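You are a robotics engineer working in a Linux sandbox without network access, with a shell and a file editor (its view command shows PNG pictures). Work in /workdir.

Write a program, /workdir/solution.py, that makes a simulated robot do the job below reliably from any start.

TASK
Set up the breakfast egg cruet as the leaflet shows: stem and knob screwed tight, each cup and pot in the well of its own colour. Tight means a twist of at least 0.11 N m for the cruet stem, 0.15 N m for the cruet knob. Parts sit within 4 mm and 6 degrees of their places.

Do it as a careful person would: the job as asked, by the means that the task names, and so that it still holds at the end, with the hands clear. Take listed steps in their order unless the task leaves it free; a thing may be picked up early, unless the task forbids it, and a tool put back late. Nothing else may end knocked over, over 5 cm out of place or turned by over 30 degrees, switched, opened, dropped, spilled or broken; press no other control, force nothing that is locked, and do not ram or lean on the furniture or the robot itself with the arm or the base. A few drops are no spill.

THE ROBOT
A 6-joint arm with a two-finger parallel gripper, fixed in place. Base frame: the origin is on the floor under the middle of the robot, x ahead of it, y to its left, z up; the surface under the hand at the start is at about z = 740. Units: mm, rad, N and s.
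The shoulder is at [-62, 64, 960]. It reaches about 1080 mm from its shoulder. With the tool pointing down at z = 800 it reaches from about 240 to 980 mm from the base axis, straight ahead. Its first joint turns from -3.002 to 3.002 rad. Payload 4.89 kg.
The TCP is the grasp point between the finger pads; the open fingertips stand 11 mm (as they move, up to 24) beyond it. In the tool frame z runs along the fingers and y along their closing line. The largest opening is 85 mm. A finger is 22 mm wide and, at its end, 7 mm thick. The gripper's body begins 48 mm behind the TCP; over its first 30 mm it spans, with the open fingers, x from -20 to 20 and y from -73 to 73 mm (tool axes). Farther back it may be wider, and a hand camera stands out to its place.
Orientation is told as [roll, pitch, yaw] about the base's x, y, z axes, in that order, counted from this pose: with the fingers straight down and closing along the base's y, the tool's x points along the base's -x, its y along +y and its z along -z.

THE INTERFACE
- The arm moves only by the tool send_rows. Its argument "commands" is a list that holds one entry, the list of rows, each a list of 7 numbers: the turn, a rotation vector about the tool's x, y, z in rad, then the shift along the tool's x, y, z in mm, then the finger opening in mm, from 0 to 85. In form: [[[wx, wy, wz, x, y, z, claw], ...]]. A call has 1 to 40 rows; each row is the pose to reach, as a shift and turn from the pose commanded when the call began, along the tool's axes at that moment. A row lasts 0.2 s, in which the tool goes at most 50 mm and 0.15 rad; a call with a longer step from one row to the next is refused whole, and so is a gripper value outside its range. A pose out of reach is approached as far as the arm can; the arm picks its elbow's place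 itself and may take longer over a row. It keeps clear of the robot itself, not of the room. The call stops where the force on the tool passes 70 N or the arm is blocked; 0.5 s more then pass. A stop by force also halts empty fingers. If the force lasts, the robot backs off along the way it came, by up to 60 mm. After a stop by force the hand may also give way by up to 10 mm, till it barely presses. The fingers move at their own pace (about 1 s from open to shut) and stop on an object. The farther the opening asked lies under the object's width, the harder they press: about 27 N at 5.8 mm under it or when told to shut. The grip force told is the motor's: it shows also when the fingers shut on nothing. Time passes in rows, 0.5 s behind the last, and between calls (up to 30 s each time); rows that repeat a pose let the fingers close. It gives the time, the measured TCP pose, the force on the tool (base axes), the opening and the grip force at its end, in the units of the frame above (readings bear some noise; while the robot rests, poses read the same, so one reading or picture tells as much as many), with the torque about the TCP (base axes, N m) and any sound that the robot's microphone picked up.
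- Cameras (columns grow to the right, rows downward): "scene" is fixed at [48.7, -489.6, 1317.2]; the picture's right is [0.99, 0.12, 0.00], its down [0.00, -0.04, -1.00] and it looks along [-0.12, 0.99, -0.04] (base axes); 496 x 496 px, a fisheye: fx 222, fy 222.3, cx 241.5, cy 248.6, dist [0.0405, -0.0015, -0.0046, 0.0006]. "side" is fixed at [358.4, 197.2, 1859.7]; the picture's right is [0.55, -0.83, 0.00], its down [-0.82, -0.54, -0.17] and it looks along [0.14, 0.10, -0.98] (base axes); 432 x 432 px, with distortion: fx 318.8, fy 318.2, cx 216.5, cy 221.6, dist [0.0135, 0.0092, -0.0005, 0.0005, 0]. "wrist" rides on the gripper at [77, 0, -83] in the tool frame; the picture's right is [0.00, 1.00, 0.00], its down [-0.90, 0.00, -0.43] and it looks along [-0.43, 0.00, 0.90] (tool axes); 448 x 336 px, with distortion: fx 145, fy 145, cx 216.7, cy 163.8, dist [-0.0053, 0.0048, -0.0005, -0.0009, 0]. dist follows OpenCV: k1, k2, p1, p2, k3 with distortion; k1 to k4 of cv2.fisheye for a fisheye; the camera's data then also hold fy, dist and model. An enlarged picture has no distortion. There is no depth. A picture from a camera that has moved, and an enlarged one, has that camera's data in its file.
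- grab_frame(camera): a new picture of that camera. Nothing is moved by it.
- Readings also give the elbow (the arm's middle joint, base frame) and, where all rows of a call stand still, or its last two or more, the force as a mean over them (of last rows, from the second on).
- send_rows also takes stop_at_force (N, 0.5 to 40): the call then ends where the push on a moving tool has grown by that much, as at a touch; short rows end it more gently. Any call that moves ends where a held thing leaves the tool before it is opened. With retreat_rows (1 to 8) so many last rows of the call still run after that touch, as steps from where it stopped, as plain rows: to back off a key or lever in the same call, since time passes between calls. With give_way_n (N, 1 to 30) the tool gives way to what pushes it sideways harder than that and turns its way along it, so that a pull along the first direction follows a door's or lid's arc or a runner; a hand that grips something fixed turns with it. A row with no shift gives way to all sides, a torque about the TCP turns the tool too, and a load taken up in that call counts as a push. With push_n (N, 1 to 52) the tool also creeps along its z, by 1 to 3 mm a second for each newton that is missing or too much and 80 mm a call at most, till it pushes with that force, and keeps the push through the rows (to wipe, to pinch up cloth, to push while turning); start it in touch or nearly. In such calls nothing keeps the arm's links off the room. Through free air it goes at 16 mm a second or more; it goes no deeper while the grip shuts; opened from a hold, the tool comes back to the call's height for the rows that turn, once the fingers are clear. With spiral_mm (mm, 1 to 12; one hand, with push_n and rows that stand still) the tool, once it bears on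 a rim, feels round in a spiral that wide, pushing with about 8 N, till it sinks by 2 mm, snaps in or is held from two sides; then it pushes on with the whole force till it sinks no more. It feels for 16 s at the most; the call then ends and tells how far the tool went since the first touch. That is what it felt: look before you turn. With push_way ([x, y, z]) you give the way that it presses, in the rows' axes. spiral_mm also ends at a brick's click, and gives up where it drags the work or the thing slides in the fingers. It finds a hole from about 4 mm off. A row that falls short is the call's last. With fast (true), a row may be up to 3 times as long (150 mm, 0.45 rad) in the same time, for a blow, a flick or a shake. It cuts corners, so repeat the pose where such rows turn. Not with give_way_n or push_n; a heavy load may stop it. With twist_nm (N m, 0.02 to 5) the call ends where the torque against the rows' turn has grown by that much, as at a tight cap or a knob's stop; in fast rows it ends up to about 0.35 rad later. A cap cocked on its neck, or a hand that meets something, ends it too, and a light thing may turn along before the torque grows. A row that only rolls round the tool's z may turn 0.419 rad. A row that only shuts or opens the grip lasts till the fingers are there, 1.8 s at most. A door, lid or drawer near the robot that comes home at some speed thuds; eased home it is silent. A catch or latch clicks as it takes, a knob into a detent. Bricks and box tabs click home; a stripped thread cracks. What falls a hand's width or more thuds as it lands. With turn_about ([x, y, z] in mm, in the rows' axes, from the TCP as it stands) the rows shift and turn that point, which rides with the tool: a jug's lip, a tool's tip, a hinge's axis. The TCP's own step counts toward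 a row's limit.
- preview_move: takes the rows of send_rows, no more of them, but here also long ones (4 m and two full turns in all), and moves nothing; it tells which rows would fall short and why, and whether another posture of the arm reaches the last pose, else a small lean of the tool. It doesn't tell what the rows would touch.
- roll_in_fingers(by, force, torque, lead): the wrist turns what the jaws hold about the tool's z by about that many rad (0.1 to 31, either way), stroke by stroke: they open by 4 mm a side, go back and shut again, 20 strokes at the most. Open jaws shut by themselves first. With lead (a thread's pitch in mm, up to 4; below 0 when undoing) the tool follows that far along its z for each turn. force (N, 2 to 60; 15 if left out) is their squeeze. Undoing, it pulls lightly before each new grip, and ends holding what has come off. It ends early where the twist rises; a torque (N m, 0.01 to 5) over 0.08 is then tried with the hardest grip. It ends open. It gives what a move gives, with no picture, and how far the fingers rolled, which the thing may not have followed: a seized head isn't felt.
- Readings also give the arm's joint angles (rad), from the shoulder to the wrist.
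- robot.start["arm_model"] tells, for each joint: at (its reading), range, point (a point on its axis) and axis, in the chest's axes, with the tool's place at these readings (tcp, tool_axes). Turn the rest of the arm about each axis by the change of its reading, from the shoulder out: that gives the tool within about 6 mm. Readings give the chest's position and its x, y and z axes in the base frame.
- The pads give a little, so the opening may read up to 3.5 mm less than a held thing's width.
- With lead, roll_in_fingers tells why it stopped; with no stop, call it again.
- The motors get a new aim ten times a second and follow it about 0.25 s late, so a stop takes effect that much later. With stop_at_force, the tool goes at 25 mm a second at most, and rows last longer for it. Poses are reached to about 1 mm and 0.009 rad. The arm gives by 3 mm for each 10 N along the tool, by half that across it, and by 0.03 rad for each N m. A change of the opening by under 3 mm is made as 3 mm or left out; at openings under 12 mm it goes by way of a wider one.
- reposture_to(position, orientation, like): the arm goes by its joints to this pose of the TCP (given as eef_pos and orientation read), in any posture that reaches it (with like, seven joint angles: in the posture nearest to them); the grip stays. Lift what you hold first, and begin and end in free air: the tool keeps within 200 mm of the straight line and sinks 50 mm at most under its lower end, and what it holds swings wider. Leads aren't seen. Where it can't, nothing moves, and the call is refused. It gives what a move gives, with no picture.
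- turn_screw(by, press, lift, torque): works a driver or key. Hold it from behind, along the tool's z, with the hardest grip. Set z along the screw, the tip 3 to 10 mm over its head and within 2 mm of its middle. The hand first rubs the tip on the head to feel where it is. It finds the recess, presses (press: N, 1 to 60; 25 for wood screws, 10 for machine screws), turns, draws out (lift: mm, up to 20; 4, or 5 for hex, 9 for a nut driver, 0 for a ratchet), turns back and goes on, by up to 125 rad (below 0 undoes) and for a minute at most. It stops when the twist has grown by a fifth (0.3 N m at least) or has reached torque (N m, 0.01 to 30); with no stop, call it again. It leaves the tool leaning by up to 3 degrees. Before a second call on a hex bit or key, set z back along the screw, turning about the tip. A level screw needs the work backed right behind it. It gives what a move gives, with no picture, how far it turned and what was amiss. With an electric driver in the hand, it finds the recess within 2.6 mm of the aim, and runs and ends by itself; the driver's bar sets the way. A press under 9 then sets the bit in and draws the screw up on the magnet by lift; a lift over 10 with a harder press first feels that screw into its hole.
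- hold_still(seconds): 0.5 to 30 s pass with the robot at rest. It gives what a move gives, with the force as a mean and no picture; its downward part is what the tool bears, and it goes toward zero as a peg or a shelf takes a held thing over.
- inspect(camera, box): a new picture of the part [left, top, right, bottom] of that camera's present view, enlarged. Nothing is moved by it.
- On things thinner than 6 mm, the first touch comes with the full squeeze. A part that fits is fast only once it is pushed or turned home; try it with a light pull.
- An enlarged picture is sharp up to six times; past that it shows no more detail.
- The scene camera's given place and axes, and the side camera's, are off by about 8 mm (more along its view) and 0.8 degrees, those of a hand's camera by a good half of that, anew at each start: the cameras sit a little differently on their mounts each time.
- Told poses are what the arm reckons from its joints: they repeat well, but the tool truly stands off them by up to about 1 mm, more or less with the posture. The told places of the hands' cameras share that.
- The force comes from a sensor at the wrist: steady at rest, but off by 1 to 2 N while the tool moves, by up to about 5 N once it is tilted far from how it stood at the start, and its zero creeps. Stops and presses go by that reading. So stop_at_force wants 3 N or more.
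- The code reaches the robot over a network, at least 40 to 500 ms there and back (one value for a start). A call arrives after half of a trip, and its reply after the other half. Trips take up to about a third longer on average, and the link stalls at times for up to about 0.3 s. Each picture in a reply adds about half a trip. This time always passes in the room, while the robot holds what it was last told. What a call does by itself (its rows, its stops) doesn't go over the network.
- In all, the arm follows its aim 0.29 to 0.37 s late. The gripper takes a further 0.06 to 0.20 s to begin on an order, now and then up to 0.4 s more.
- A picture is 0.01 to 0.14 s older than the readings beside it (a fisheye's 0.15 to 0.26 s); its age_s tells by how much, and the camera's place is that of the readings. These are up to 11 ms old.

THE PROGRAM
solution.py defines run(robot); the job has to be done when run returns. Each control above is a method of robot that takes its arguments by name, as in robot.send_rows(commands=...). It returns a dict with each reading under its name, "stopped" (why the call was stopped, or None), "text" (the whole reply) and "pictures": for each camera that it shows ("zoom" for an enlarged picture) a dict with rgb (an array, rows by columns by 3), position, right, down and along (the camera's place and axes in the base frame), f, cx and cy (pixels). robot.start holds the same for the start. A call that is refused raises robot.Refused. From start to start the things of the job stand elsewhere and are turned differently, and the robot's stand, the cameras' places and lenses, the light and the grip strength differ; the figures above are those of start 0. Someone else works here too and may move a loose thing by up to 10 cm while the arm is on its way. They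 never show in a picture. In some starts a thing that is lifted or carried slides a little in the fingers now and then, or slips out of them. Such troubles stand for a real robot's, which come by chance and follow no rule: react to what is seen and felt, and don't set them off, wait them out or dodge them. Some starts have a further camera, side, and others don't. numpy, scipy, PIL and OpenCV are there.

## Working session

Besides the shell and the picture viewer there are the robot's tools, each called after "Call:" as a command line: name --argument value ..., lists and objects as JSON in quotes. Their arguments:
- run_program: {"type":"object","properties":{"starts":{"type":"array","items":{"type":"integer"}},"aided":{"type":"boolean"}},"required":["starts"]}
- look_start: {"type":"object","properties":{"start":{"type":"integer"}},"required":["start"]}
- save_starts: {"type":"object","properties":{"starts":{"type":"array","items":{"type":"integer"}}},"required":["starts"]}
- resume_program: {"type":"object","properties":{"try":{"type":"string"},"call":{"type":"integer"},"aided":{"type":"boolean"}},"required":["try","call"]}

Start 0 reads:
time_s: 0.0
eef_pos: [176.6, 512.0, 1062.2]
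orientation: [0.0, 0.0, 0.0]
wrist_force: [0.0, 0.0, 0.0]
ft_torque: [0.0, 0.0, 0.0]
finger_gap: 85.2
gripper_force: 0.0
joint angles: [1.089, 0.058, 0.0, 1.719, 1.777, 1.571, 1.089]
elbow: [64.8, 25.0, 1384.1]
chest position: [0.0, 0.0, 960.3]
chest axes: [[1.0, 0.0, 0.0], [0.0, 1.0, 0.0], [0.0, 0.0, 1.0]]
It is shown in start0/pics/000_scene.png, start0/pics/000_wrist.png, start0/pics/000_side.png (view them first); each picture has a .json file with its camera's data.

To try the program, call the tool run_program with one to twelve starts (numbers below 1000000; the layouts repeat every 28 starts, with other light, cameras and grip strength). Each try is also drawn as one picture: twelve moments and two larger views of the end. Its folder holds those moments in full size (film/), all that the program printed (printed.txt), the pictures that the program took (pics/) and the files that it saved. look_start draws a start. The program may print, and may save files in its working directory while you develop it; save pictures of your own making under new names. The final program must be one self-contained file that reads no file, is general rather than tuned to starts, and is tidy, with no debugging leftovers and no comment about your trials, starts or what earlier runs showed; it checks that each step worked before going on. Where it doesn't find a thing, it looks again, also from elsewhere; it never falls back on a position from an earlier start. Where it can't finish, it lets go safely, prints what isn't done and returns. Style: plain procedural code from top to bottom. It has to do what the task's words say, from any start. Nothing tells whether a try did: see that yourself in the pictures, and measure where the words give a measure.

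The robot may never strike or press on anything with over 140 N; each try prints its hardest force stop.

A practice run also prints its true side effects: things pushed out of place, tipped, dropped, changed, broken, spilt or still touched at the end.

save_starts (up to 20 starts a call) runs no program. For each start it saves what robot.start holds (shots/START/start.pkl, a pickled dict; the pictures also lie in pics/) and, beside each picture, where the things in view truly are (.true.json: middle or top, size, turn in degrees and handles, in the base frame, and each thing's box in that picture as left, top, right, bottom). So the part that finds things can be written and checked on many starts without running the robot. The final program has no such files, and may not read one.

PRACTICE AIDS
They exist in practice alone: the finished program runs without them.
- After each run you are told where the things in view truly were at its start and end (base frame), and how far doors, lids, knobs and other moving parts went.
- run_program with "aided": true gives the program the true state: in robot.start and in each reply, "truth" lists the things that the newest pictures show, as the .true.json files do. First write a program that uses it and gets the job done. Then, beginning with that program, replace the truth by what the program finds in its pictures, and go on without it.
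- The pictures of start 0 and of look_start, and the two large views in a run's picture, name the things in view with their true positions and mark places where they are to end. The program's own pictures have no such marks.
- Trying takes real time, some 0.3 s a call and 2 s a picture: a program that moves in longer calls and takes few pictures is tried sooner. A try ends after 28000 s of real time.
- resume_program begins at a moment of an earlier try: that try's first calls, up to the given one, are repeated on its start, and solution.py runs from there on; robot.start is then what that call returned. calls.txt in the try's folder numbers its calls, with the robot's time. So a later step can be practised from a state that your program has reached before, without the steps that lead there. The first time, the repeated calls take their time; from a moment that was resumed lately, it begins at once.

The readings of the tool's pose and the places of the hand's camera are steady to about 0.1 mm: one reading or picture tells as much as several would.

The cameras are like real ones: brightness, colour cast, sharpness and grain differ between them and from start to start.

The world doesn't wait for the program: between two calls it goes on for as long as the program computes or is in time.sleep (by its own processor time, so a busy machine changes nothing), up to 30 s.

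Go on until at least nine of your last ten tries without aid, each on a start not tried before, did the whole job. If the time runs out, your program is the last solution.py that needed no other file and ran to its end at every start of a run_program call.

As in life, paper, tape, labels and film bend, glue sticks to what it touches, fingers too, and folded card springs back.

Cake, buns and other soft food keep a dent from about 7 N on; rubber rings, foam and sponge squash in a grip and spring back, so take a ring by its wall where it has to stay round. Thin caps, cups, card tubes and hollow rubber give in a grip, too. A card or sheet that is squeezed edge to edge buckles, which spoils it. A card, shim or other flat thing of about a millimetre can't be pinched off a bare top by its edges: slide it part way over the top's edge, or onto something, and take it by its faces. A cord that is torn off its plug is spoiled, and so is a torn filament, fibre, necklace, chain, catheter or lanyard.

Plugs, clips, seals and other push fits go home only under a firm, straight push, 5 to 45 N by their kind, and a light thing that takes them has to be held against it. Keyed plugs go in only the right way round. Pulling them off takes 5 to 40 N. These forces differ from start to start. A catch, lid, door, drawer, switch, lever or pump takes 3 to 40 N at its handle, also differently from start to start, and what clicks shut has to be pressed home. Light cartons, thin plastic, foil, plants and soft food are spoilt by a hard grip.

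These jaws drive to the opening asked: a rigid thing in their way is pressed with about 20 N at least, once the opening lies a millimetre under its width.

```bash
cd /workdir; ls -laR . | head -50; cat start0/pics/*.json; nproc; free -g; python3 -c "import cv2, scipy, numpy; print(cv2.__version__, scipy.__version__, numpy.__version__)"; pip list 2>/dev/null
```

```text
.:
total 16
drwxr-xr-x  4 agent agent 4096 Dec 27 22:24 .
drwxr-xr-x 22 root  root  4096 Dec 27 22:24 ..
drwxr-xr-x  2 agent agent 4096 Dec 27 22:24 pics
drwxr-xr-x  3 agent agent 4096 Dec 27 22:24 start0

./pics:
total 8
drwxr-xr-x 2 agent agent 4096 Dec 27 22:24 .
drwxr-xr-x 4 agent agent 4096 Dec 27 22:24 ..

./start0:
total 12
drwxr-xr-x 3 agent agent 4096 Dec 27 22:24 .
drwxr-xr-x 4 agent agent 4096 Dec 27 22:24 ..
drwxr-xr-x 2 agent agent 4096 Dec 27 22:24 pics

./start0/pics:
total 840
drwxr-xr-x 2 agent agent   4096 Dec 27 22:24 .
drwxr-xr-x 3 agent agent   4096 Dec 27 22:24 ..
-rw-r--r-- 1 agent agent    272 Jan  1  1970 000_scene.json
-rw-r--r-- 1 agent agent 323583 Jan  1  1970 000_scene.png
-rw-r--r-- 1 agent agent    274 Jan  1  1970 000_side.json
-rw-r--r-- 1 agent agent 311709 Jan  1  1970 000_side.png
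-rw-r--r-- 1 agent agent    270 Jan  1  1970 000_wrist.json
-rw-r--r-- 1 agent agent 200056 Jan  1  1970 000_wrist.png
{"position": [48.7, -489.6, 1317.2], "right": [0.9923, 0.1235, 0.0], "down": [0.0044, -0.0356, -0.9994], "along": [-0.1234, 0.9917, -0.0359], "f": 222.0, "cx": 241.5, "cy": 248.6, "fy": 222.3, "dist": [0.0405, -0.0015, -0.0046, 0.0006], "model": "fisheye", "age_s": 0.201}{"position": [358.4, 197.2, 1859.7], "right": [0.5519, -0.8339, 0.0], "down": [-0.8213, -0.5436, -0.1731], "along": [0.1443, 0.0955, -0.9849], "f": 318.8, "cx": 216.5, "cy": 221.6, "fy": 318.2, "dist": [0.0135, 0.0092, -0.0005, 0.0005, 0], "model": "radial", "age_s": 0.027}{"position": [100.0, 512.4, 1145.4], "right": [-0.001, 1.0, -0.0004], "down": [0.9033, 0.0011, 0.4289], "along": [0.4289, -0.0, -0.9033], "f": 145.0, "cx": 216.7, "cy": 163.8, "fy": 145.0, "dist": [-0.0053, 0.0048, -0.0005, -0.0009, 0], "model": "radial", "age_s": 0.02}2
               total        used        free      shared  buff/cache   available
Mem:               3           0           3           0           0           3
Swap:              0           0           0
4.12.0 1.16.1 2.3.5
```

View /workdir/start0/pics/000_scene.png

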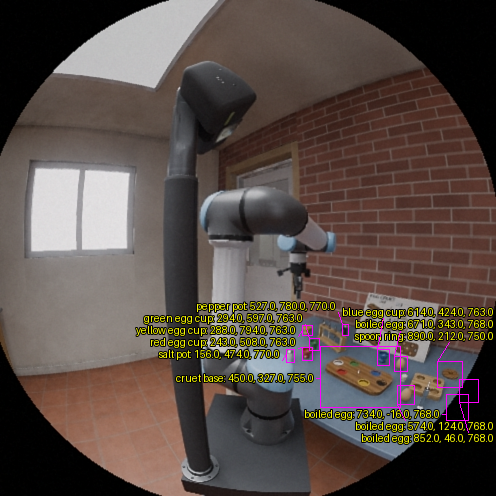

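View /workdir/start0/pics/000_wrist.png

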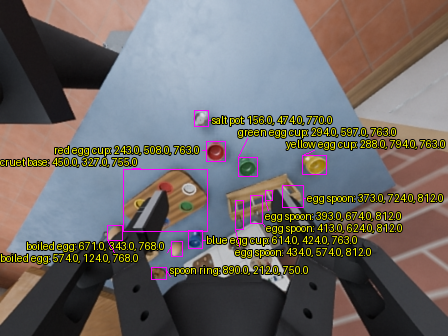

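View /workdir/start0/pics/000_side.png

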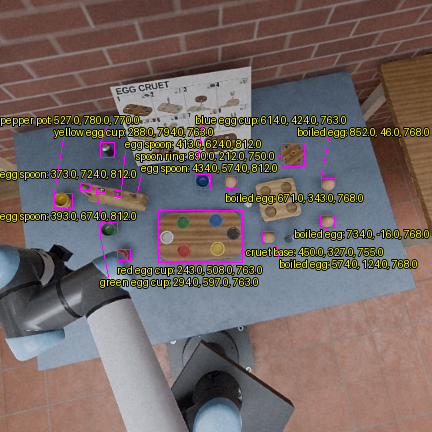

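Call:
save_starts --starts '[0,1,2,3,4,5,6,7,8,9,10,11,12,13,14,15,16,17,18,19]'

```text
shots/0: start.pkl, pics/000_scene.true.json, pics/000_wrist.true.json, pics/000_side.true.json
shots/1: start.pkl, pics/000_scene.true.json, pics/000_wrist.true.json, pics/000_side.true.json
shots/2: start.pkl, pics/000_scene.true.json, pics/000_wrist.true.json, pics/000_side.true.json
shots/3: start.pkl, pics/000_scene.true.json, pics/000_wrist.true.json, pics/000_side.true.json
shots/4: start.pkl, pics/000_scene.true.json, pics/000_wrist.true.json, pics/000_side.true.json
shots/5: start.pkl, pics/000_scene.true.json, pics/000_wrist.true.json, pics/000_side.true.json
shots/6: start.pkl, pics/000_scene.true.json, pics/000_wrist.true.json, pics/000_side.true.json
shots/7: start.pkl, pics/000_scene.true.json, pics/000_wrist.true.json, pics/000_side.true.json
shots/8: start.pkl, pics/000_scene.true.json, pics/000_wrist.true.json, pics/000_side.true.json
shots/9: start.pkl, pics/000_scene.true.json, pics/000_wrist.true.json, pics/000_side.true.json
shots/10: start.pkl, pics/000_scene.true.json, pics/000_wrist.true.json, pics/000_side.true.json
shots/11: start.pkl, pics/000_scene.true.json, pics/000_wrist.true.json, pics/000_side.true.json
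shots/12: start.pkl, pics/000_scene.true.json, pics/000_wrist.true.json, pics/000_side.true.json
shots/13: start.pkl, pics/000_scene.true.json, pics/000_wrist.true.json, pics/000_side.true.json
shots/14: start.pkl, pics/000_scene.true.json, pics/000_wrist.true.json, pics/000_side.true.json
shots/15: start.pkl, pics/000_scene.true.json, pics/000_wrist.true.json, pics/000_side.true.json
shots/16: start.pkl, pics/000_scene.true.json, pics/000_wrist.true.json, pics/000_side.true.json
shots/17: start.pkl, pics/000_scene.true.json, pics/000_wrist.true.json, pics/000_side.true.json
shots/18: start.pkl, pics/000_scene.true.json, pics/000_wrist.true.json, pics/000_side.true.json
shots/19: start.pkl, pics/000_scene.true.json, pics/000_wrist.true.json, pics/000_side.true.json
```

Call:
save_starts --starts '[20,21,22,23,24,25,26,27]'

```text
shots/20: start.pkl, pics/000_scene.true.json, pics/000_wrist.true.json, pics/000_side.true.json
shots/21: start.pkl, pics/000_scene.true.json, pics/000_wrist.true.json, pics/000_side.true.json
shots/22: start.pkl, pics/000_scene.true.json, pics/000_wrist.true.json, pics/000_side.true.json
shots/23: start.pkl, pics/000_scene.true.json, pics/000_wrist.true.json, pics/000_side.true.json
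shots/24: start.pkl, pics/000_scene.true.json, pics/000_wrist.true.json, pics/000_side.true.json
shots/25: start.pkl, pics/000_scene.true.json, pics/000_wrist.true.json, pics/000_side.true.json
shots/26: start.pkl, pics/000_scene.true.json, pics/000_wrist.true.json, pics/000_side.true.json
shots/27: start.pkl, pics/000_scene.true.json, pics/000_wrist.true.json, pics/000_side.true.json
```

```bash
cd /workdir; ls shots/0 shots/0/pics; cat shots/0/pics/000_side.true.json; echo; python3 -c "
import pickle
d=pickle.load(open('shots/0/start.pkl','rb'))
for k,v in d.items():
    if k=='pictures':
        for c,p in v.items():
            print(c,{a:(b if a!='rgb' else b.shape) for a,b in p.items()})
    else: print(k,repr(v))
"
```

```text
shots/0:
pics
start.pkl

shots/0/pics:
000_scene.json
000_scene.png
000_scene.true.json
000_side.json
000_side.png
000_side.true.json
000_wrist.json
000_wrist.png
000_wrist.true.json
{"time_s": 0.0, "things": [{"name": "cruet base", "centre": [450.0, 327.0, 755.0], "size": [290.0, 170.0, 30.0], "yaw": -53.0, "tilt": 0, "foot_top_z": [740.0, 770.0], "box": [158, 210, 242, 262]}, {"name": "spoon ring", "centre": [890.0, 212.0, 750.0], "size": [86.0, 86.0, 20.0], "yaw": 164.0, "tilt": 0, "foot_top_z": [740.0, 760.0], "box": [281, 143, 304, 166]}, {"name": "red egg cup", "centre": [243.0, 508.0, 763.0], "size": [50.0, 50.0, 46.0], "yaw": 47.0, "tilt": 0, "foot_top_z": [740.0, 786.0], "box": [117, 249, 130, 260]}, {"name": "boiled egg", "centre": [734.0, -16.0, 768.0], "size": [43.0, 43.0, 55.0], "yaw": 37.0, "tilt": 0, "foot_top_z": [740.0, 795.0], "box": [320, 215, 334, 227]}, {"name": "egg spoon", "centre": [373.0, 724.0, 812.0], "size": [22.0, 13.0, 116.0], "yaw": -68.0, "tilt": 0, "foot_top_z": [754.0, 870.0], "box": [80, 183, 90, 190]}, {"name":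 "yellow egg cup", "centre": [288.0, 794.0, 763.0], "size": [50.0, 50.0, 46.0], "yaw": 148.0, "tilt": 0, "foot_top_z": [740.0, 786.0], "box": [54, 193, 72, 208]}, {"name": "boiled egg", "centre": [671.0, 343.0, 768.0], "size": [43.0, 43.0, 55.0], "yaw": -127.0, "tilt": 0, "foot_top_z": [740.0, 795.0], "box": [225, 175, 237, 188]}, {"name": "egg spoon", "centre": [393.0, 674.0, 812.0], "size": [22.0, 13.0, 116.0], "yaw": -68.0, "tilt": 0, "foot_top_z": [754.0, 870.0], "box": [96, 187, 105, 192]}, {"name": "green egg cup", "centre": [294.0, 597.0, 763.0], "size": [50.0, 50.0, 46.0], "yaw": 51.0, "tilt": 0, "foot_top_z": [740.0, 786.0], "box": [100, 222, 117, 237]}, {"name": "boiled egg", "centre": [574.0, 124.0, 768.0], "size": [43.0, 43.0, 55.0], "yaw": -102.0, "tilt": 0, "foot_top_z": [740.0, 795.0], "box": [262, 231, 275, 243]}, {"name": "egg spoon", "centre": [413.0, 624.0, 812.0], "size": [22.0, 13.0, 116.0], "yaw": -68.0, "tilt": 0, "foot_top_z": [754.0, 870.0], "box": [113, 190, 121, 196]}, {"name": "blue egg cup", "centre": [614.0, 424.0, 763.0], "size": [50.0, 50.0, 46.0], "yaw": -117.0, "tilt": 0, "foot_top_z": [740.0, 786.0], "box": [195, 174, 210, 189]}, {"name": "boiled egg", "centre": [852.0, 46.0, 768.0], "size": [43.0, 43.0, 55.0], "yaw": 40.0, "tilt": 0, "foot_top_z": [740.0, 795.0], "box": [321, 178, 335, 191]}, {"name": "egg spoon", "centre": [434.0, 574.0, 812.0], "size": [22.0, 13.0, 116.0], "yaw": -68.0, "tilt": 0, "foot_top_z": [754.0, 870.0], "box": [129, 193, 137, 199]}, {"name": "salt pot", "centre": [156.0, 474.0, 770.0], "size": [32.0, 32.0, 60.0], "yaw": 99.0, "tilt": 0, "foot_top_z": [740.0, 800.0]}, {"name": "pepper pot", "centre": [527.0, 780.0, 770.0], "size": [32.0, 32.0, 60.0], "yaw": -124.0, "tilt": 0, "foot_top_z": [740.0, 800.0], "box":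 [100, 142, 114, 157]}]}
stopped None
text 'time_s: 0.0\neef_pos: [176.6, 512.0, 1062.2]\norientation: [0.0, 0.0, 0.0]\nwrist_force: [0.0, 0.0, 0.0]\nft_torque: [0.0, 0.0, 0.0]\nfinger_gap: 85.2\ngripper_force: 0.0\njoint angles: [1.089, 0.058, 0.0, 1.719, 1.777, 1.571, 1.089]\nelbow: [64.8, 25.0, 1384.1]\nchest position: [0.0, 0.0, 960.3]\nchest axes: [[1.0, 0.0, 0.0], [0.0, 1.0, 0.0], [0.0, 0.0, 1.0]]'
time_s 0.0
eef_pos [176.6, 512.0, 1062.2]
orientation [0.0, 0.0, 0.0]
wrist_force [0.0, 0.0, 0.0]
ft_torque [0.0, 0.0, 0.0]
finger_gap 85.2
gripper_force 0.0
joint angles [1.089, 0.058, 0.0, 1.719, 1.777, 1.571, 1.089]
elbow [64.8, 25.0, 1384.1]
chest position [0.0, 0.0, 960.3]
chest axes [[1.0, 0.0, 0.0], [0.0, 1.0, 0.0], [0.0, 0.0, 1.0]]
scene {'position': array([  48.7, -489.6, 1317.2]), 'right': array([0.9923, 0.1235, 0.    ]), 'down': array([ 0.0044, -0.0356, -0.9994]), 'along': array([-0.1234,  0.9917, -0.0359]), 'f': 222.0, 'cx': 241.5, 'cy': 248.6, 'fy': 222.3, 'dist': array([ 0.0405, -0.0015, -0.0046,  0.0006]), 'model': 'fisheye', 'age_s': 0.201, 'rgb': (496, 496, 3)}
wrist {'position': array([ 100. ,  512.4, 1145.4]), 'right': array([-1.e-03,  1.e+00, -4.e-04]), 'down': array([0.9033, 0.0011, 0.4289]), 'along': array([ 0.4289, -0.    , -0.9033]), 'f': 145.0, 'cx': 216.7, 'cy': 163.8, 'fy': 145.0, 'dist': array([-0.0053,  0.0048, -0.0005, -0.0009,  0.    ]), 'model': 'radial', 'age_s': 0.02, 'rgb': (336, 448, 3)}
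side {'position': array([ 358.4,  197.2, 1859.7]), 'right': array([ 0.5519, -0.8339,  0.    ]), 'down': array([-0.8213, -0.5436, -0.1731]), 'along': array([ 0.1443,  0.0955, -0.9849]), 'f': 318.8, 'cx': 216.5, 'cy': 221.6, 'fy': 318.2, 'dist': array([ 0.0135,  0.0092, -0.0005,  0.0005,  0.    ]), 'model': 'radial', 'age_s': 0.027, 'rgb': (432, 432, 3)}
arm_model {'at': [1.08909, 0.0569, 0.0, 1.71967, 1.77622, 1.57097, 1.08943], 'range': [[-2.96706, 2.96706], [-1.65806, 1.95477], [0.0, 0.0], [0.03491, 2.86234], [-1.15192, 4.76475], [-2.96706, 2.96706], [-3.05433, 3.05433]], 'point': [[60.0, 0.0, 0.0], [-62.3, 63.9, 0.0], [-62.3, 63.9, 0.0], [65.0, 24.6, 424.3], [242.8, 364.7, 344.3], [130.2, 423.5, 344.3], [176.5, 512.1, 244.2]], 'axis': [[0.0, 0.0, 1.0], [-0.8862, 0.4633, 0.0], [0.0, 0.0, 0.0], [-0.8862, 0.4633, 0.0], [0.8862, -0.4633, 0.0], [-0.4633, -0.8862, 0.0002], [0.0, -0.0003, -1.0]], 'slides': [False, False, False, False, False, False, False], 'tcp': [176.5, 512.1, 102.2], 'tool_axes': [[-1.0, 0.0003, 0.0], [0.0003, 1.0, -0.0003], [0.0, -0.0003, -1.0]]}
```

```bash
cd /workdir; mkdir -p v; python3 -c "
import cv2,numpy as np
for c in ['side','wrist']:
    im=cv2.imread(f'shots/0/pics/000_{c}.png')
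    cv2.imwrite(f'v/s0_{c}.png',cv2.resize(im,None,fx=3,fy=3,interpolation=cv2.INTER_CUBIC))
"
```

```text
(no output)
```

View /workdir/v/s0_side.png

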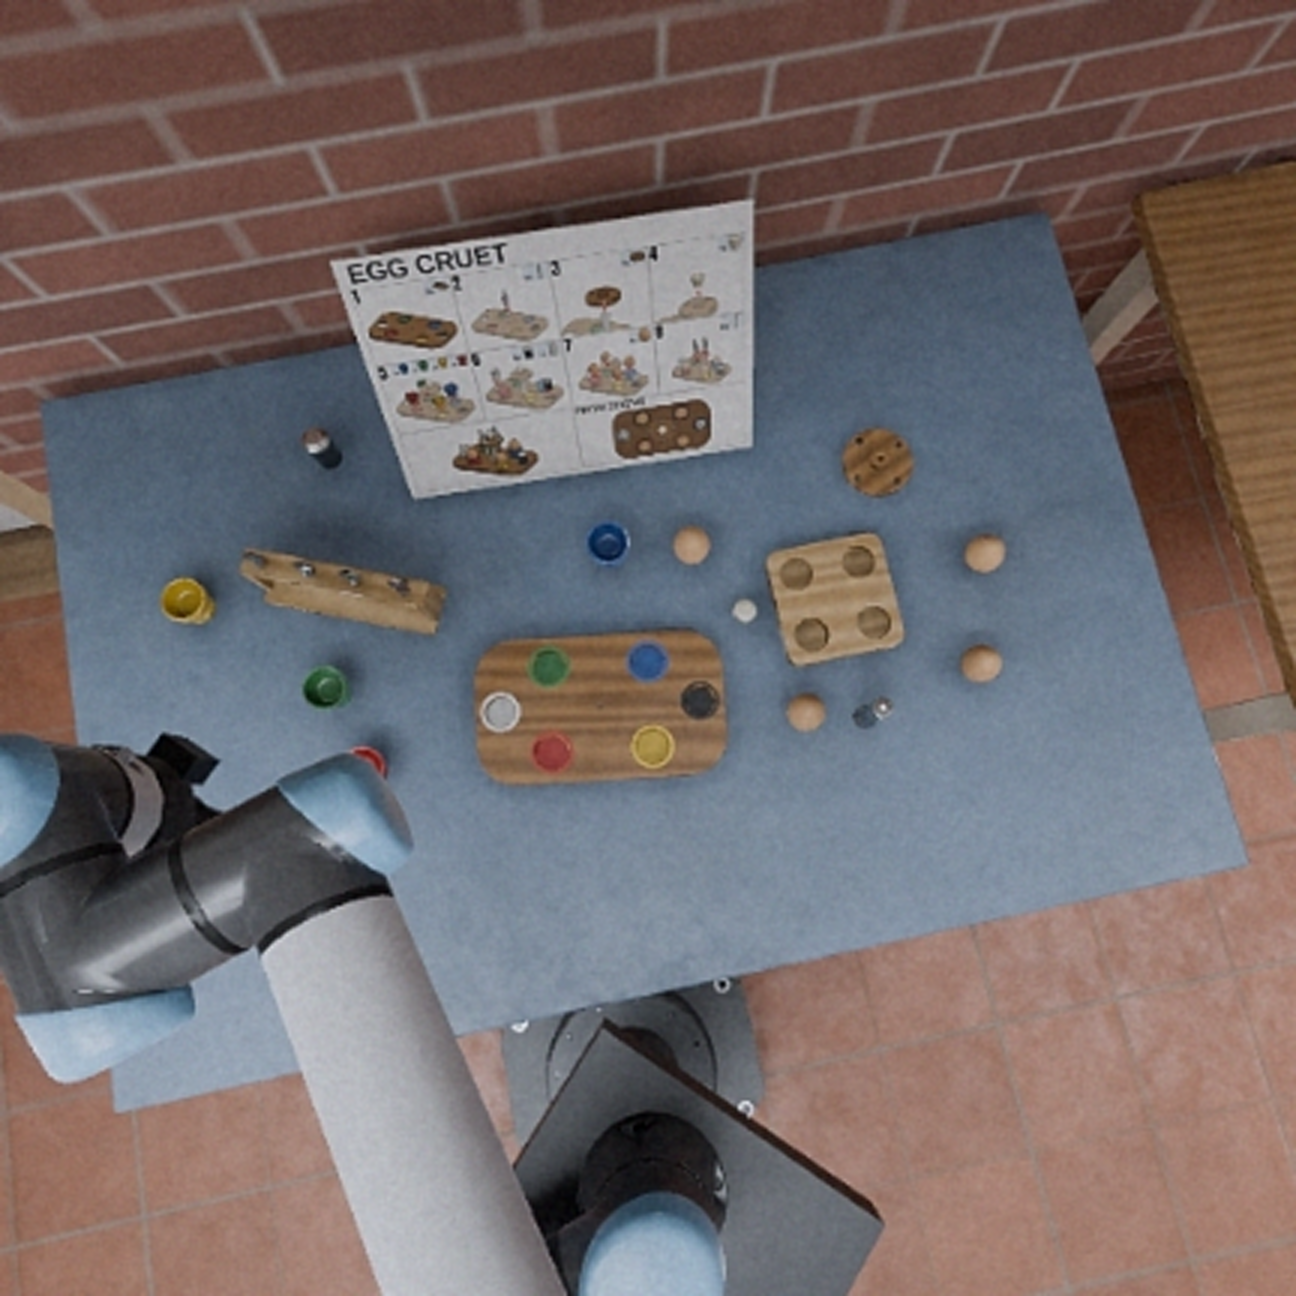

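View /workdir/v/s0_wrist.png

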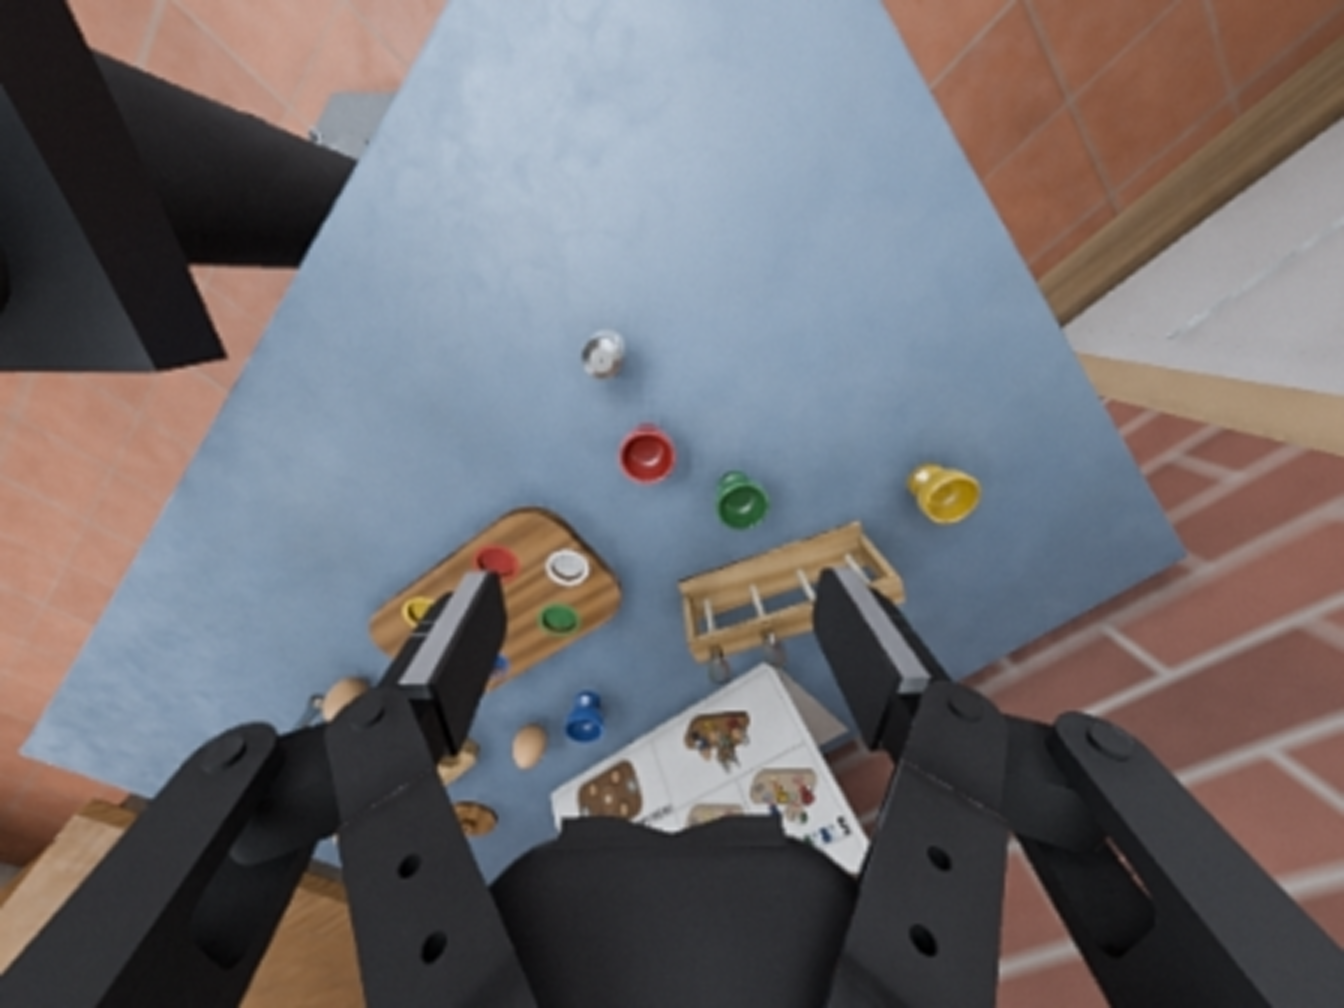

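```bash
cd /workdir; python3 -c "
import json,pickle,glob,collections
for s in range(28):
    d=pickle.load(open(f'shots/{s}/start.pkl','rb'))
    T={}
    for c in ['scene','wrist','side']:
        try: j=json.load(open(f'shots/{s}/pics/000_{c}.true.json'))
        except: continue
        for t in j['things']:
            T[(t['name'],tuple(t['centre']))]=t
    print(s,d['eef_pos'],d['orientation'],list(d['pictures']),collections.Counter(k[0] for k in T))
    if s in (1,2,3):
        for k,t in sorted(T.items()): print('   ',t)
"
python3 -c "
import cv2,numpy as np
for c in ['side','wrist','scene']:
  for k in range(0,28,12):
    ims=[]
    for s in range(k,k+12):
        im=cv2.imread(f'shots/{s}/pics/000_{c}.png')
        if im is None: im=np.zeros((432,432,3),np.uint8)
        im=cv2.resize(im,(448,448 if c!='wrist' else 336))
        cv2.putText(im,str(s),(5,25),0,0.8,(0,255,255),2)
        ims.append(im)
    cv2.imwrite(f'v/m_{c}_{k}.png',np.vstack([np.hstack(ims[i:i+4]) for i in range(0,12,4)]))
"
```

```text
0 [176.6, 512.0, 1062.2] [0.0, 0.0, 0.0] ['scene', 'wrist', 'side'] Counter({'boiled egg': 4, 'egg spoon': 4, 'cruet base': 1, 'spoon ring': 1, 'red egg cup': 1, 'yellow egg cup': 1, 'green egg cup': 1, 'blue egg cup': 1, 'salt pot': 1, 'pepper pot': 1})
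1 [530.1, 181.7, 1063.1] [0.0, 0.0, 0.0] ['scene', 'wrist', 'side'] Counter({'boiled egg': 4, 'egg spoon': 4, 'cruet base': 1, 'spoon ring': 1, 'red egg cup': 1, 'yellow egg cup': 1, 'green egg cup': 1, 'blue egg cup': 1, 'salt pot': 1, 'pepper pot': 1})
    {'name': 'blue egg cup', 'centre': [706.0, 372.0, 763.0], 'size': [50.0, 50.0, 46.0], 'yaw': -114.0, 'tilt': 0, 'foot_top_z': [740.0, 786.0], 'box': [239, 205, 254, 223]}
    {'name': 'boiled egg', 'centre': [751.0, 286.0, 768.0], 'size': [43.0, 43.0, 55.0], 'yaw': 144.0, 'tilt': 0, 'foot_top_z': [740.0, 795.0], 'box': [259, 231, 273, 245]}
    {'name': 'boiled egg', 'centre': [817.0, 17.0, 768.0], 'size': [43.0, 43.0, 55.0], 'yaw': 132.0, 'tilt': 0, 'foot_top_z': [740.0, 795.0], 'box': [303, 312, 317, 328]}
    {'name': 'boiled egg', 'centre': [941.0, 131.0, 768.0], 'size': [43.0, 43.0, 55.0], 'yaw': -48.0, 'tilt': 0, 'foot_top_z': [740.0, 795.0], 'box': [332, 267, 348, 282]}
    {'name': 'boiled egg', 'centre': [977.0, 55.0, 768.0], 'size': [43.0, 43.0, 55.0], 'yaw': -59.0, 'tilt': 0, 'foot_top_z': [740.0, 795.0], 'box': [351, 290, 367, 304]}
    {'name': 'cruet base', 'centre': [537.0, 265.0, 755.0], 'size': [290.0, 170.0, 30.0], 'yaw': -44.0, 'tilt': 0, 'foot_top_z': [740.0, 770.0], 'box': [168, 240, 248, 303]}
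    {'name': 'egg spoon', 'centre': [350.0, 714.0, 812.0], 'size': [22.0, 13.0, 116.0], 'yaw': -63.0, 'tilt': 0, 'foot_top_z': [754.0, 870.0], 'box': [111, 123, 118, 133]}
    {'name': 'egg spoon', 'centre': [375.0, 666.0, 812.0], 'size': [22.0, 13.0, 116.0], 'yaw': -63.0, 'tilt': 0, 'foot_top_z': [754.0, 870.0], 'box': [121, 135, 128, 145]}
    {'name': 'egg spoon', 'centre': [399.0, 618.0, 812.0], 'size': [22.0, 13.0, 116.0], 'yaw': -63.0, 'tilt': 0, 'foot_top_z': [754.0, 870.0], 'box': [131, 147, 138, 156]}
    {'name': 'egg spoon', 'centre': [424.0, 570.0, 812.0], 'size': [22.0, 13.0, 116.0], 'yaw': -63.0, 'tilt': 0, 'foot_top_z': [754.0, 870.0], 'box': [141, 159, 148, 168]}
    {'name': 'green egg cup', 'centre': [439.0, 446.0, 763.0], 'size': [50.0, 50.0, 46.0], 'yaw': -74.0, 'tilt': 0, 'foot_top_z': [740.0, 786.0], 'box': [149, 200, 166, 213]}
    {'name': 'pepper pot', 'centre': [229.0, 551.0, 770.0], 'size': [32.0, 32.0, 60.0], 'yaw': 145.0, 'tilt': 0, 'foot_top_z': [740.0, 800.0], 'box': [81, 183, 95, 199]}
    {'name': 'red egg cup', 'centre': [532.0, 536.0, 763.0], 'size': [50.0, 50.0, 46.0], 'yaw': -130.0, 'tilt': 0, 'foot_top_z': [740.0, 786.0], 'box': [175, 168, 190, 186]}
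    {'name': 'salt pot', 'centre': [161.0, 420.0, 770.0], 'size': [32.0, 32.0, 60.0], 'yaw': -130.0, 'tilt': 0, 'foot_top_z': [740.0, 800.0], 'box': [63, 225, 78, 240]}
    {'name': 'spoon ring', 'centre': [878.0, 195.0, 750.0], 'size': [86.0, 86.0, 20.0], 'yaw': -51.0, 'tilt': 0, 'foot_top_z': [740.0, 760.0], 'box': [298, 246, 327, 274]}
    {'name': 'yellow egg cup', 'centre': [321.0, 431.0, 763.0], 'size': [50.0, 50.0, 46.0], 'yaw': 179.0, 'tilt': 0, 'foot_top_z': [740.0, 786.0], 'box': [112, 210, 130, 225]}
2 [195.4, 437.8, 1017.5] [-0.002, 0.002, 0.0] ['scene', 'wrist', 'side'] Counter({'boiled egg': 4, 'egg spoon': 4, 'cruet base': 1, 'spoon ring': 1, 'red egg cup': 1, 'yellow egg cup': 1, 'green egg cup': 1, 'blue egg cup': 1, 'salt pot': 1, 'pepper pot': 1})
    {'name': 'blue egg cup', 'centre': [314.0, 620.0, 763.0], 'size': [50.0, 50.0, 46.0], 'yaw': 21.0, 'tilt': 0, 'foot_top_z': [740.0, 786.0], 'box': [90, 234, 108, 250]}
    {'name': 'boiled egg', 'centre': [582.0, 257.0, 768.0], 'size': [43.0, 43.0, 55.0], 'yaw': -102.0, 'tilt': 0, 'foot_top_z': [740.0, 795.0], 'box': [229, 273, 242, 287]}
    {'name': 'boiled egg', 'centre': [820.0, 423.0, 768.0], 'size': [43.0, 43.0, 55.0], 'yaw': -135.0, 'tilt': 0, 'foot_top_z': [740.0, 795.0], 'box': [253, 190, 266, 203]}
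    {'name': 'boiled egg', 'centre': [910.0, 123.0, 768.0], 'size': [43.0, 43.0, 55.0], 'yaw': 120.0, 'tilt': 0, 'foot_top_z': [740.0, 795.0], 'box': [334, 243, 348, 256]}
    {'name': 'boiled egg', 'centre': [943.0, 187.0, 768.0], 'size': [43.0, 43.0, 55.0], 'yaw': 117.0, 'tilt': 0, 'foot_top_z': [740.0, 795.0], 'box': [328, 222, 343, 235]}
    {'name': 'cruet base', 'centre': [514.0, 441.0, 755.0], 'size': [290.0, 170.0, 30.0], 'yaw': 44.0, 'tilt': 0, 'foot_top_z': [740.0, 770.0], 'box': [152, 205, 213, 295]}
    {'name': 'egg spoon', 'centre': [422.0, 791.0, 812.0], 'size': [22.0, 13.0, 116.0], 'yaw': -46.0, 'tilt': 0, 'foot_top_z': [754.0, 870.0], 'box': [85, 172, 100, 186]}
    {'name': 'egg spoon', 'centre': [459.0, 753.0, 812.0], 'size': [22.0, 13.0, 116.0], 'yaw': -46.0, 'tilt': 0, 'foot_top_z': [754.0, 870.0], 'box': [102, 175, 116, 188]}
    {'name': 'egg spoon', 'centre': [497.0, 714.0, 812.0], 'size': [22.0, 13.0, 116.0], 'yaw': -46.0, 'tilt': 0, 'foot_top_z': [754.0, 870.0], 'box': [119, 177, 131, 190]}
    {'name': 'egg spoon', 'centre': [534.0, 675.0, 812.0], 'size': [22.0, 13.0, 116.0], 'yaw': -46.0, 'tilt': 0, 'foot_top_z': [754.0, 870.0], 'box': [136, 179, 147, 192]}
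    {'name': 'green egg cup', 'centre': [522.0, 854.0, 763.0], 'size': [50.0, 50.0, 46.0], 'yaw': 32.0, 'tilt': 0, 'foot_top_z': [740.0, 786.0], 'box': [103, 144, 120, 161]}
    {'name': 'pepper pot', 'centre': [598.0, 623.0, 770.0], 'size': [32.0, 32.0, 60.0], 'yaw': -76.0, 'tilt': 0, 'foot_top_z': [740.0, 800.0], 'box': [164, 184, 176, 197]}
    {'name': 'red egg cup', 'centre': [283.0, 366.0, 763.0], 'size': [50.0, 50.0, 46.0], 'yaw': -157.0, 'tilt': 0, 'foot_top_z': [740.0, 786.0], 'box': [127, 304, 144, 321]}
    {'name': 'salt pot', 'centre': [223.0, 574.0, 770.0], 'size': [32.0, 32.0, 60.0], 'yaw': 70.0, 'tilt': 0, 'foot_top_z': [740.0, 800.0], 'box': [74, 265, 91, 278]}
    {'name': 'spoon ring', 'centre': [991.0, 322.0, 750.0], 'size': [86.0, 86.0, 20.0], 'yaw': -85.0, 'tilt': 0, 'foot_top_z': [740.0, 760.0], 'box': [303, 179, 329, 203]}
    {'name': 'yellow egg cup', 'centre': [371.0, 518.0, 763.0], 'size': [50.0, 50.0, 46.0], 'yaw': 25.0, 'tilt': 0, 'foot_top_z': [740.0, 786.0], 'box': [123, 248, 139, 265]}
3 [441.4, 362.1, 1014.3] [0.0, 0.0, 0.0] ['scene', 'wrist', 'side'] Counter({'boiled egg': 4, 'egg spoon': 4, 'cruet base': 1, 'spoon ring': 1, 'red egg cup': 1, 'yellow egg cup': 1, 'green egg cup': 1, 'blue egg cup': 1, 'salt pot': 1, 'pepper pot': 1})
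    {'name': 'blue egg cup', 'centre': [510.0, 684.0, 763.0], 'size': [50.0, 50.0, 46.0], 'yaw': 22.0, 'tilt': 0, 'foot_top_z': [740.0, 786.0], 'box': [199, 131, 214, 149]}
    {'name': 'boiled egg', 'centre': [653.0, 50.0, 768.0], 'size': [43.0, 43.0, 55.0], 'yaw': -67.0, 'tilt': 0, 'foot_top_z': [740.0, 795.0], 'box': [217, 335, 234, 353]}
    {'name': 'boiled egg', 'centre': [658.0, 299.0, 768.0], 'size': [43.0, 43.0, 55.0], 'yaw': 146.0, 'tilt': 0, 'foot_top_z': [740.0, 795.0], 'box': [231, 247, 246, 263]}
    {'name': 'boiled egg', 'centre': [720.0, 400.0, 768.0], 'size': [43.0, 43.0, 55.0], 'yaw': -75.0, 'tilt': 0, 'foot_top_z': [740.0, 795.0], 'box': [256, 218, 271, 234]}
    {'name': 'boiled egg', 'centre': [721.0, 247.0, 768.0], 'size': [43.0, 43.0, 55.0], 'yaw': 39.0, 'tilt': 0, 'foot_top_z': [740.0, 795.0], 'box': [251, 267, 267, 283]}
    {'name': 'cruet base', 'centre': [490.0, 216.0, 755.0], 'size': [290.0, 170.0, 30.0], 'yaw': -20.0, 'tilt': 0, 'foot_top_z': [740.0, 770.0], 'box': [121, 235, 230, 323]}
    {'name': 'egg spoon', 'centre': [450.0, 621.0, 812.0], 'size': [22.0, 13.0, 116.0], 'yaw': -44.0, 'tilt': 0, 'foot_top_z': [754.0, 870.0], 'box': [181, 133, 186, 157]}
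    {'name': 'egg spoon', 'centre': [488.0, 583.0, 812.0], 'size': [22.0, 13.0, 116.0], 'yaw': -44.0, 'tilt': 0, 'foot_top_z': [754.0, 870.0], 'box': [191, 145, 197, 168]}
    {'name': 'egg spoon', 'centre': [527.0, 545.0, 812.0], 'size': [22.0, 13.0, 116.0], 'yaw': -44.0, 'tilt': 0, 'foot_top_z': [754.0, 870.0], 'box': [202, 157, 208, 179]}
    {'name': 'egg spoon', 'centre': [565.0, 507.0, 812.0], 'size': [22.0, 13.0, 116.0], 'yaw': -44.0, 'tilt': 0, 'foot_top_z': [754.0, 870.0], 'box': [213, 169, 218, 190]}
    {'name': 'green egg cup', 'centre': [303.0, 611.0, 763.0], 'size': [50.0, 50.0, 46.0], 'yaw': -138.0, 'tilt': 0, 'foot_top_z': [740.0, 786.0]}
    {'name': 'pepper pot', 'centre': [598.0, 364.0, 770.0], 'size': [32.0, 32.0, 60.0], 'yaw': 65.0, 'tilt': 0, 'foot_top_z': [740.0, 800.0], 'box': [215, 222, 226, 239]}
    {'name': 'red egg cup', 'centre': [654.0, 448.0, 763.0], 'size': [50.0, 50.0, 46.0], 'yaw': -88.0, 'tilt': 0, 'foot_top_z': [740.0, 786.0], 'box': [234, 198, 251, 218]}
    {'name': 'salt pot', 'centre': [402.0, 531.0, 770.0], 'size': [32.0, 32.0, 60.0], 'yaw': 112.0, 'tilt': 0, 'foot_top_z': [740.0, 800.0], 'box': [160, 169, 172, 184]}
    {'name': 'spoon ring', 'centre': [986.0, 174.0, 750.0], 'size': [86.0, 86.0, 20.0], 'yaw': -18.0, 'tilt': 0, 'foot_top_z': [740.0, 760.0], 'box': [338, 300, 370, 332]}
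    {'name': 'yellow egg cup', 'centre': [371.0, 419.0, 763.0], 'size': [50.0, 50.0, 46.0], 'yaw': 122.0, 'tilt': 0, 'foot_top_z': [740.0, 786.0], 'box': [139, 198, 156, 215]}
4 [162.8, 518.0, 1022.1] [0.0, 0.0, 0.0] ['scene', 'wrist', 'side'] Counter({'boiled egg': 4, 'egg spoon': 4, 'cruet base': 1, 'spoon ring': 1, 'red egg cup': 1, 'yellow egg cup': 1, 'green egg cup': 1, 'blue egg cup': 1, 'salt pot': 1, 'pepper pot': 1})
5 [400.4, -269.0, 1034.5] [0.0, 0.0, 0.0] ['scene', 'wrist', 'side'] Counter({'boiled egg': 4, 'egg spoon': 4, 'cruet base': 1, 'spoon ring': 1, 'red egg cup': 1, 'yellow egg cup': 1, 'green egg cup': 1, 'blue egg cup': 1, 'salt pot': 1, 'pepper pot': 1})
6 [167.8, 409.7, 1008.9] [0.0, 0.0, 0.0] ['scene', 'wrist', 'side'] Counter({'boiled egg': 4, 'egg spoon': 4, 'cruet base': 1, 'spoon ring': 1, 'red egg cup': 1, 'yellow egg cup': 1, 'green egg cup': 1, 'blue egg cup': 1, 'salt pot': 1, 'pepper pot': 1})
7 [449.2, 26.8, 998.0] [0.0, 0.0, 0.0] ['scene', 'wrist', 'side'] Counter({'boiled egg': 4, 'egg spoon': 4, 'cruet base': 1, 'spoon ring': 1, 'red egg cup': 1, 'yellow egg cup': 1, 'green egg cup': 1, 'blue egg cup': 1, 'salt pot': 1, 'pepper pot': 1})
8 [569.3, 269.3, 1054.3] [0.0, 0.0, 0.002] ['scene', 'wrist', 'side'] Counter({'boiled egg': 4, 'egg spoon': 4, 'cruet base': 1, 'spoon ring': 1, 'red egg cup': 1, 'yellow egg cup': 1, 'green egg cup': 1, 'blue egg cup': 1, 'salt pot': 1, 'pepper pot': 1})
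9 [100.8, 424.9, 1023.4] [0.0, 0.0, 0.0] ['scene', 'wrist', 'side'] Counter({'boiled egg': 4, 'egg spoon': 4, 'cruet base': 1, 'spoon ring': 1, 'red egg cup': 1, 'yellow egg cup': 1, 'green egg cup': 1, 'blue egg cup': 1, 'salt pot': 1, 'pepper pot': 1})
10 [560.5, 14.6, 1061.0] [0.0, 0.002, 0.003] ['scene', 'wrist', 'side'] Counter({'boiled egg': 4, 'egg spoon': 4, 'cruet base': 1, 'spoon ring': 1, 'red egg cup': 1, 'yellow egg cup': 1, 'green egg cup': 1, 'blue egg cup': 1, 'salt pot': 1, 'pepper pot': 1})
11 [560.5, 13.4, 1073.1] [0.0, 0.0, 0.0] ['scene', 'wrist', 'side'] Counter({'boiled egg': 4, 'egg spoon': 4, 'cruet base': 1, 'spoon ring': 1, 'red egg cup': 1, 'yellow egg cup': 1, 'green egg cup': 1, 'blue egg cup': 1, 'salt pot': 1, 'pepper pot': 1})
12 [303.4, 484.1, 1023.2] [0.0, 0.0, 0.0] ['scene', 'wrist', 'side'] Counter({'boiled egg': 4, 'egg spoon': 4, 'cruet base': 1, 'spoon ring': 1, 'red egg cup': 1, 'yellow egg cup': 1, 'green egg cup': 1, 'blue egg cup': 1, 'salt pot': 1, 'pepper pot': 1})
13 [529.4, 183.1, 987.2] [0.0, 0.0, -0.002] ['scene', 'wrist', 'side'] Counter({'boiled egg': 4, 'egg spoon': 4, 'cruet base': 1, 'spoon ring': 1, 'red egg cup': 1, 'yellow egg cup': 1, 'green egg cup': 1, 'blue egg cup': 1, 'salt pot': 1, 'pepper pot': 1})
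14 [539.9, 150.7, 997.7] [0.0, 0.0, 0.0] ['scene', 'wrist', 'side'] Counter({'boiled egg': 4, 'egg spoon': 4, 'cruet base': 1, 'spoon ring': 1, 'red egg cup': 1, 'yellow egg cup': 1, 'green egg cup': 1, 'blue egg cup': 1, 'salt pot': 1, 'pepper pot': 1})
15 [580.6, -104.8, 1038.2] [0.0, -0.002, 0.0] ['scene', 'wrist', 'side'] Counter({'boiled egg': 4, 'egg spoon': 4, 'cruet base': 1, 'spoon ring': 1, 'red egg cup': 1, 'yellow egg cup': 1, 'green egg cup': 1, 'blue egg cup': 1, 'salt pot': 1, 'pepper pot': 1})
16 [335.1, 371.0, 988.6] [0.0, 0.0, 0.0] ['scene', 'wrist', 'side'] Counter({'boiled egg': 4, 'egg spoon': 4, 'cruet base': 1, 'spoon ring': 1, 'red egg cup': 1, 'yellow egg cup': 1, 'green egg cup': 1, 'blue egg cup': 1, 'salt pot': 1, 'pepper pot': 1})
17 [635.4, 43.6, 1028.0] [0.0, 0.002, 0.002] ['scene', 'wrist', 'side'] Counter({'boiled egg': 4, 'egg spoon': 4, 'cruet base': 1, 'spoon ring': 1, 'red egg cup': 1, 'yellow egg cup': 1, 'green egg cup': 1, 'blue egg cup': 1, 'salt pot': 1, 'pepper pot': 1})
18 [391.0, 514.6, 1041.5] [0.003, 0.0, 0.004] ['scene', 'wrist', 'side'] Counter({'boiled egg': 4, 'egg spoon': 4, 'cruet base': 1, 'spoon ring': 1, 'red egg cup': 1, 'yellow egg cup': 1, 'green egg cup': 1, 'blue egg cup': 1, 'salt pot': 1, 'pepper pot': 1})
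19 [387.2, 337.9, 1037.2] [0.002, -0.002, 0.002] ['scene', 'wrist', 'side'] Counter({'boiled egg': 4, 'egg spoon': 4, 'cruet base': 1, 'spoon ring': 1, 'red egg cup': 1, 'yellow egg cup': 1, 'green egg cup': 1, 'blue egg cup': 1, 'salt pot': 1, 'pepper pot': 1})
20 [420.6, 449.7, 1088.0] [0.0, 0.0, 0.002] ['scene', 'wrist', 'side'] Counter({'boiled egg': 4, 'egg spoon': 4, 'cruet base': 1, 'spoon ring': 1, 'red egg cup': 1, 'yellow egg cup': 1, 'green egg cup': 1, 'blue egg cup': 1, 'salt pot': 1, 'pepper pot': 1})
21 [559.8, -20.2, 1068.4] [0.0, 0.002, -0.002] ['scene', 'wrist', 'side'] Counter({'boiled egg': 4, 'egg spoon': 4, 'cruet base': 1, 'spoon ring': 1, 'red egg cup': 1, 'yellow egg cup': 1, 'green egg cup': 1, 'blue egg cup': 1, 'salt pot': 1, 'pepper pot': 1})
22 [278.8, 360.3, 1030.4] [0.0, 0.0, 0.002] ['scene', 'wrist', 'side'] Counter({'boiled egg': 4, 'egg spoon': 4, 'cruet base': 1, 'spoon ring': 1, 'red egg cup': 1, 'yellow egg cup': 1, 'green egg cup': 1, 'blue egg cup': 1, 'salt pot': 1, 'pepper pot': 1})
23 [406.9, 263.9, 1058.5] [0.0, 0.002, 0.0] ['scene', 'wrist', 'side'] Counter({'boiled egg': 4, 'egg spoon': 4, 'cruet base': 1, 'spoon ring': 1, 'red egg cup': 1, 'yellow egg cup': 1, 'green egg cup': 1, 'blue egg cup': 1, 'salt pot': 1, 'pepper pot': 1})
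24 [494.3, 218.9, 1071.7] [0.0, 0.0, 0.0] ['scene', 'wrist', 'side'] Counter({'boiled egg': 4, 'egg spoon': 4, 'cruet base': 1, 'spoon ring': 1, 'red egg cup': 1, 'yellow egg cup': 1, 'green egg cup': 1, 'blue egg cup': 1, 'salt pot': 1, 'pepper pot': 1})
25 [482.3, 309.3, 1043.7] [-0.002, 0.002, 0.002] ['scene', 'wrist', 'side'] Counter({'boiled egg': 4, 'egg spoon': 4, 'cruet base': 1, 'spoon ring': 1, 'red egg cup': 1, 'yellow egg cup': 1, 'green egg cup': 1, 'blue egg cup': 1, 'salt pot': 1, 'pepper pot': 1})
26 [403.8, 233.4, 1049.1] [0.0, 0.0, 0.0] ['scene', 'wrist', 'side'] Counter({'boiled egg': 4, 'egg spoon': 4, 'cruet base': 1, 'spoon ring': 1, 'red egg cup': 1, 'yellow egg cup': 1, 'green egg cup': 1, 'blue egg cup': 1, 'salt pot': 1, 'pepper pot': 1})
27 [642.3, 48.9, 992.3] [0.0, 0.0, 0.0] ['scene', 'wrist', 'side'] Counter({'boiled egg': 4, 'egg spoon': 4, 'cruet base': 1, 'spoon ring': 1, 'red egg cup': 1, 'yellow egg cup': 1, 'green egg cup': 1, 'blue egg cup': 1, 'salt pot': 1, 'pepper pot': 1})[ WARN:0@0.342] global loadsave.cpp:275 findDecoder imread_('shots/28/pics/000_side.png'): can't open/read file: check file path/integrity
[ WARN:0@0.342] global loadsave.cpp:275 findDecoder imread_('shots/29/pics/000_side.png'): can't open/read file: check file path/integrity
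[ WARN:0@0.343] global loadsave.cpp:275 findDecoder imread_('shots/30/pics/000_side.png'): can't open/read file: check file path/integrity
[ WARN:0@0.343] global loadsave.cpp:275 findDecoder imread_('shots/31/pics/000_side.png'): can't open/read file: check file path/integrity
[ WARN:0@0.343] global loadsave.cpp:275 findDecoder imread_('shots/32/pics/000_side.png'): can't open/read file: check file path/integrity
[ WARN:0@0.343] global loadsave.cpp:275 findDecoder imread_('shots/33/pics/000_side.png'): can't open/read file: check file path/integrity
[ WARN:0@0.343] global loadsave.cpp:275 findDecoder imread_('shots/34/pics/000_side.png'): can't open/read file: check file path/integrity
[ WARN:0@0.344] global loadsave.cpp:275 findDecoder imread_('shots/35/pics/000_side.png'): can't open/read file: check file path/integrity
[ WARN:0@0.620] global loadsave.cpp:275 findDecoder imread_('shots/28/pics/000_wrist.png'): can't open/read file: check file path/integrity
[ WARN:0@0.621] global loadsave.cpp:275 findDecoder imread_('shots/29/pics/000_wrist.png'): can't open/read file: check file path/integrity
[ WARN:0@0.621] global loadsave.cpp:275 findDecoder imread_('shots/30/pics/000_wrist.png'): can't open/read file: check file path/integrity
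[ WARN:0@0.621] global loadsave.cpp:275 findDecoder imread_('shots/31/pics/000_wrist.png'): can't open/read file: check file path/integrity
[ WARN:0@0.621] global loadsave.cpp:275 findDecoder imread_('shots/32/pics/000_wrist.png'): can't open/read file: check file path/integrity
[ WARN:0@0.621] global loadsave.cpp:275 findDecoder imread_('shots/33/pics/000_wrist.png'): can't open/read file: check file path/integrity
[ WARN:0@0.622] global loadsave.cpp:275 findDecoder imread_('shots/34/pics/000_wrist.png'): can't open/read file: check file path/integrity
[ WARN:0@0.622] global loadsave.cpp:275 findDecoder imread_('shots/35/pics/000_wrist.png'): can't open/read file: check file path/integrity
[ WARN:0@1.016] global loadsave.cpp:275 findDecoder imread_('shots/28/pics/000_scene.png'): can't open/read file: check file path/integrity
[ WARN:0@1.016] global loadsave.cpp:275 findDecoder imread_('shots/29/pics/000_scene.png'): can't open/read file: check file path/integrity
[ WARN:0@1.016] global loadsave.cpp:275 findDecoder imread_('shots/30/pics/000_scene.png'): can't open/read file: check file path/integrity
[ WARN:0@1.016] global loadsave.cpp:275 findDecoder imread_('shots/31/pics/000_scene.png'): can't open/read file: check file path/integrity
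[ WARN:0@1.016] global loadsave.cpp:275 findDecoder imread_('shots/32/pics/000_scene.png'): can't open/read file: check file path/integrity
[ WARN:0@1.017] global loadsave.cpp:275 findDecoder imread_('shots/33/pics/000_scene.png'): can't open/read file: check file path/integrity
[ WARN:0@1.017] global loadsave.cpp:275 findDecoder imread_('shots/34/pics/000_scene.png'): can't open/read file: check file path/integrity
[ WARN:0@1.017] global loadsave.cpp:275 findDecoder imread_('shots/35/pics/000_scene.png'): can't open/read file: check file path/integrity
```

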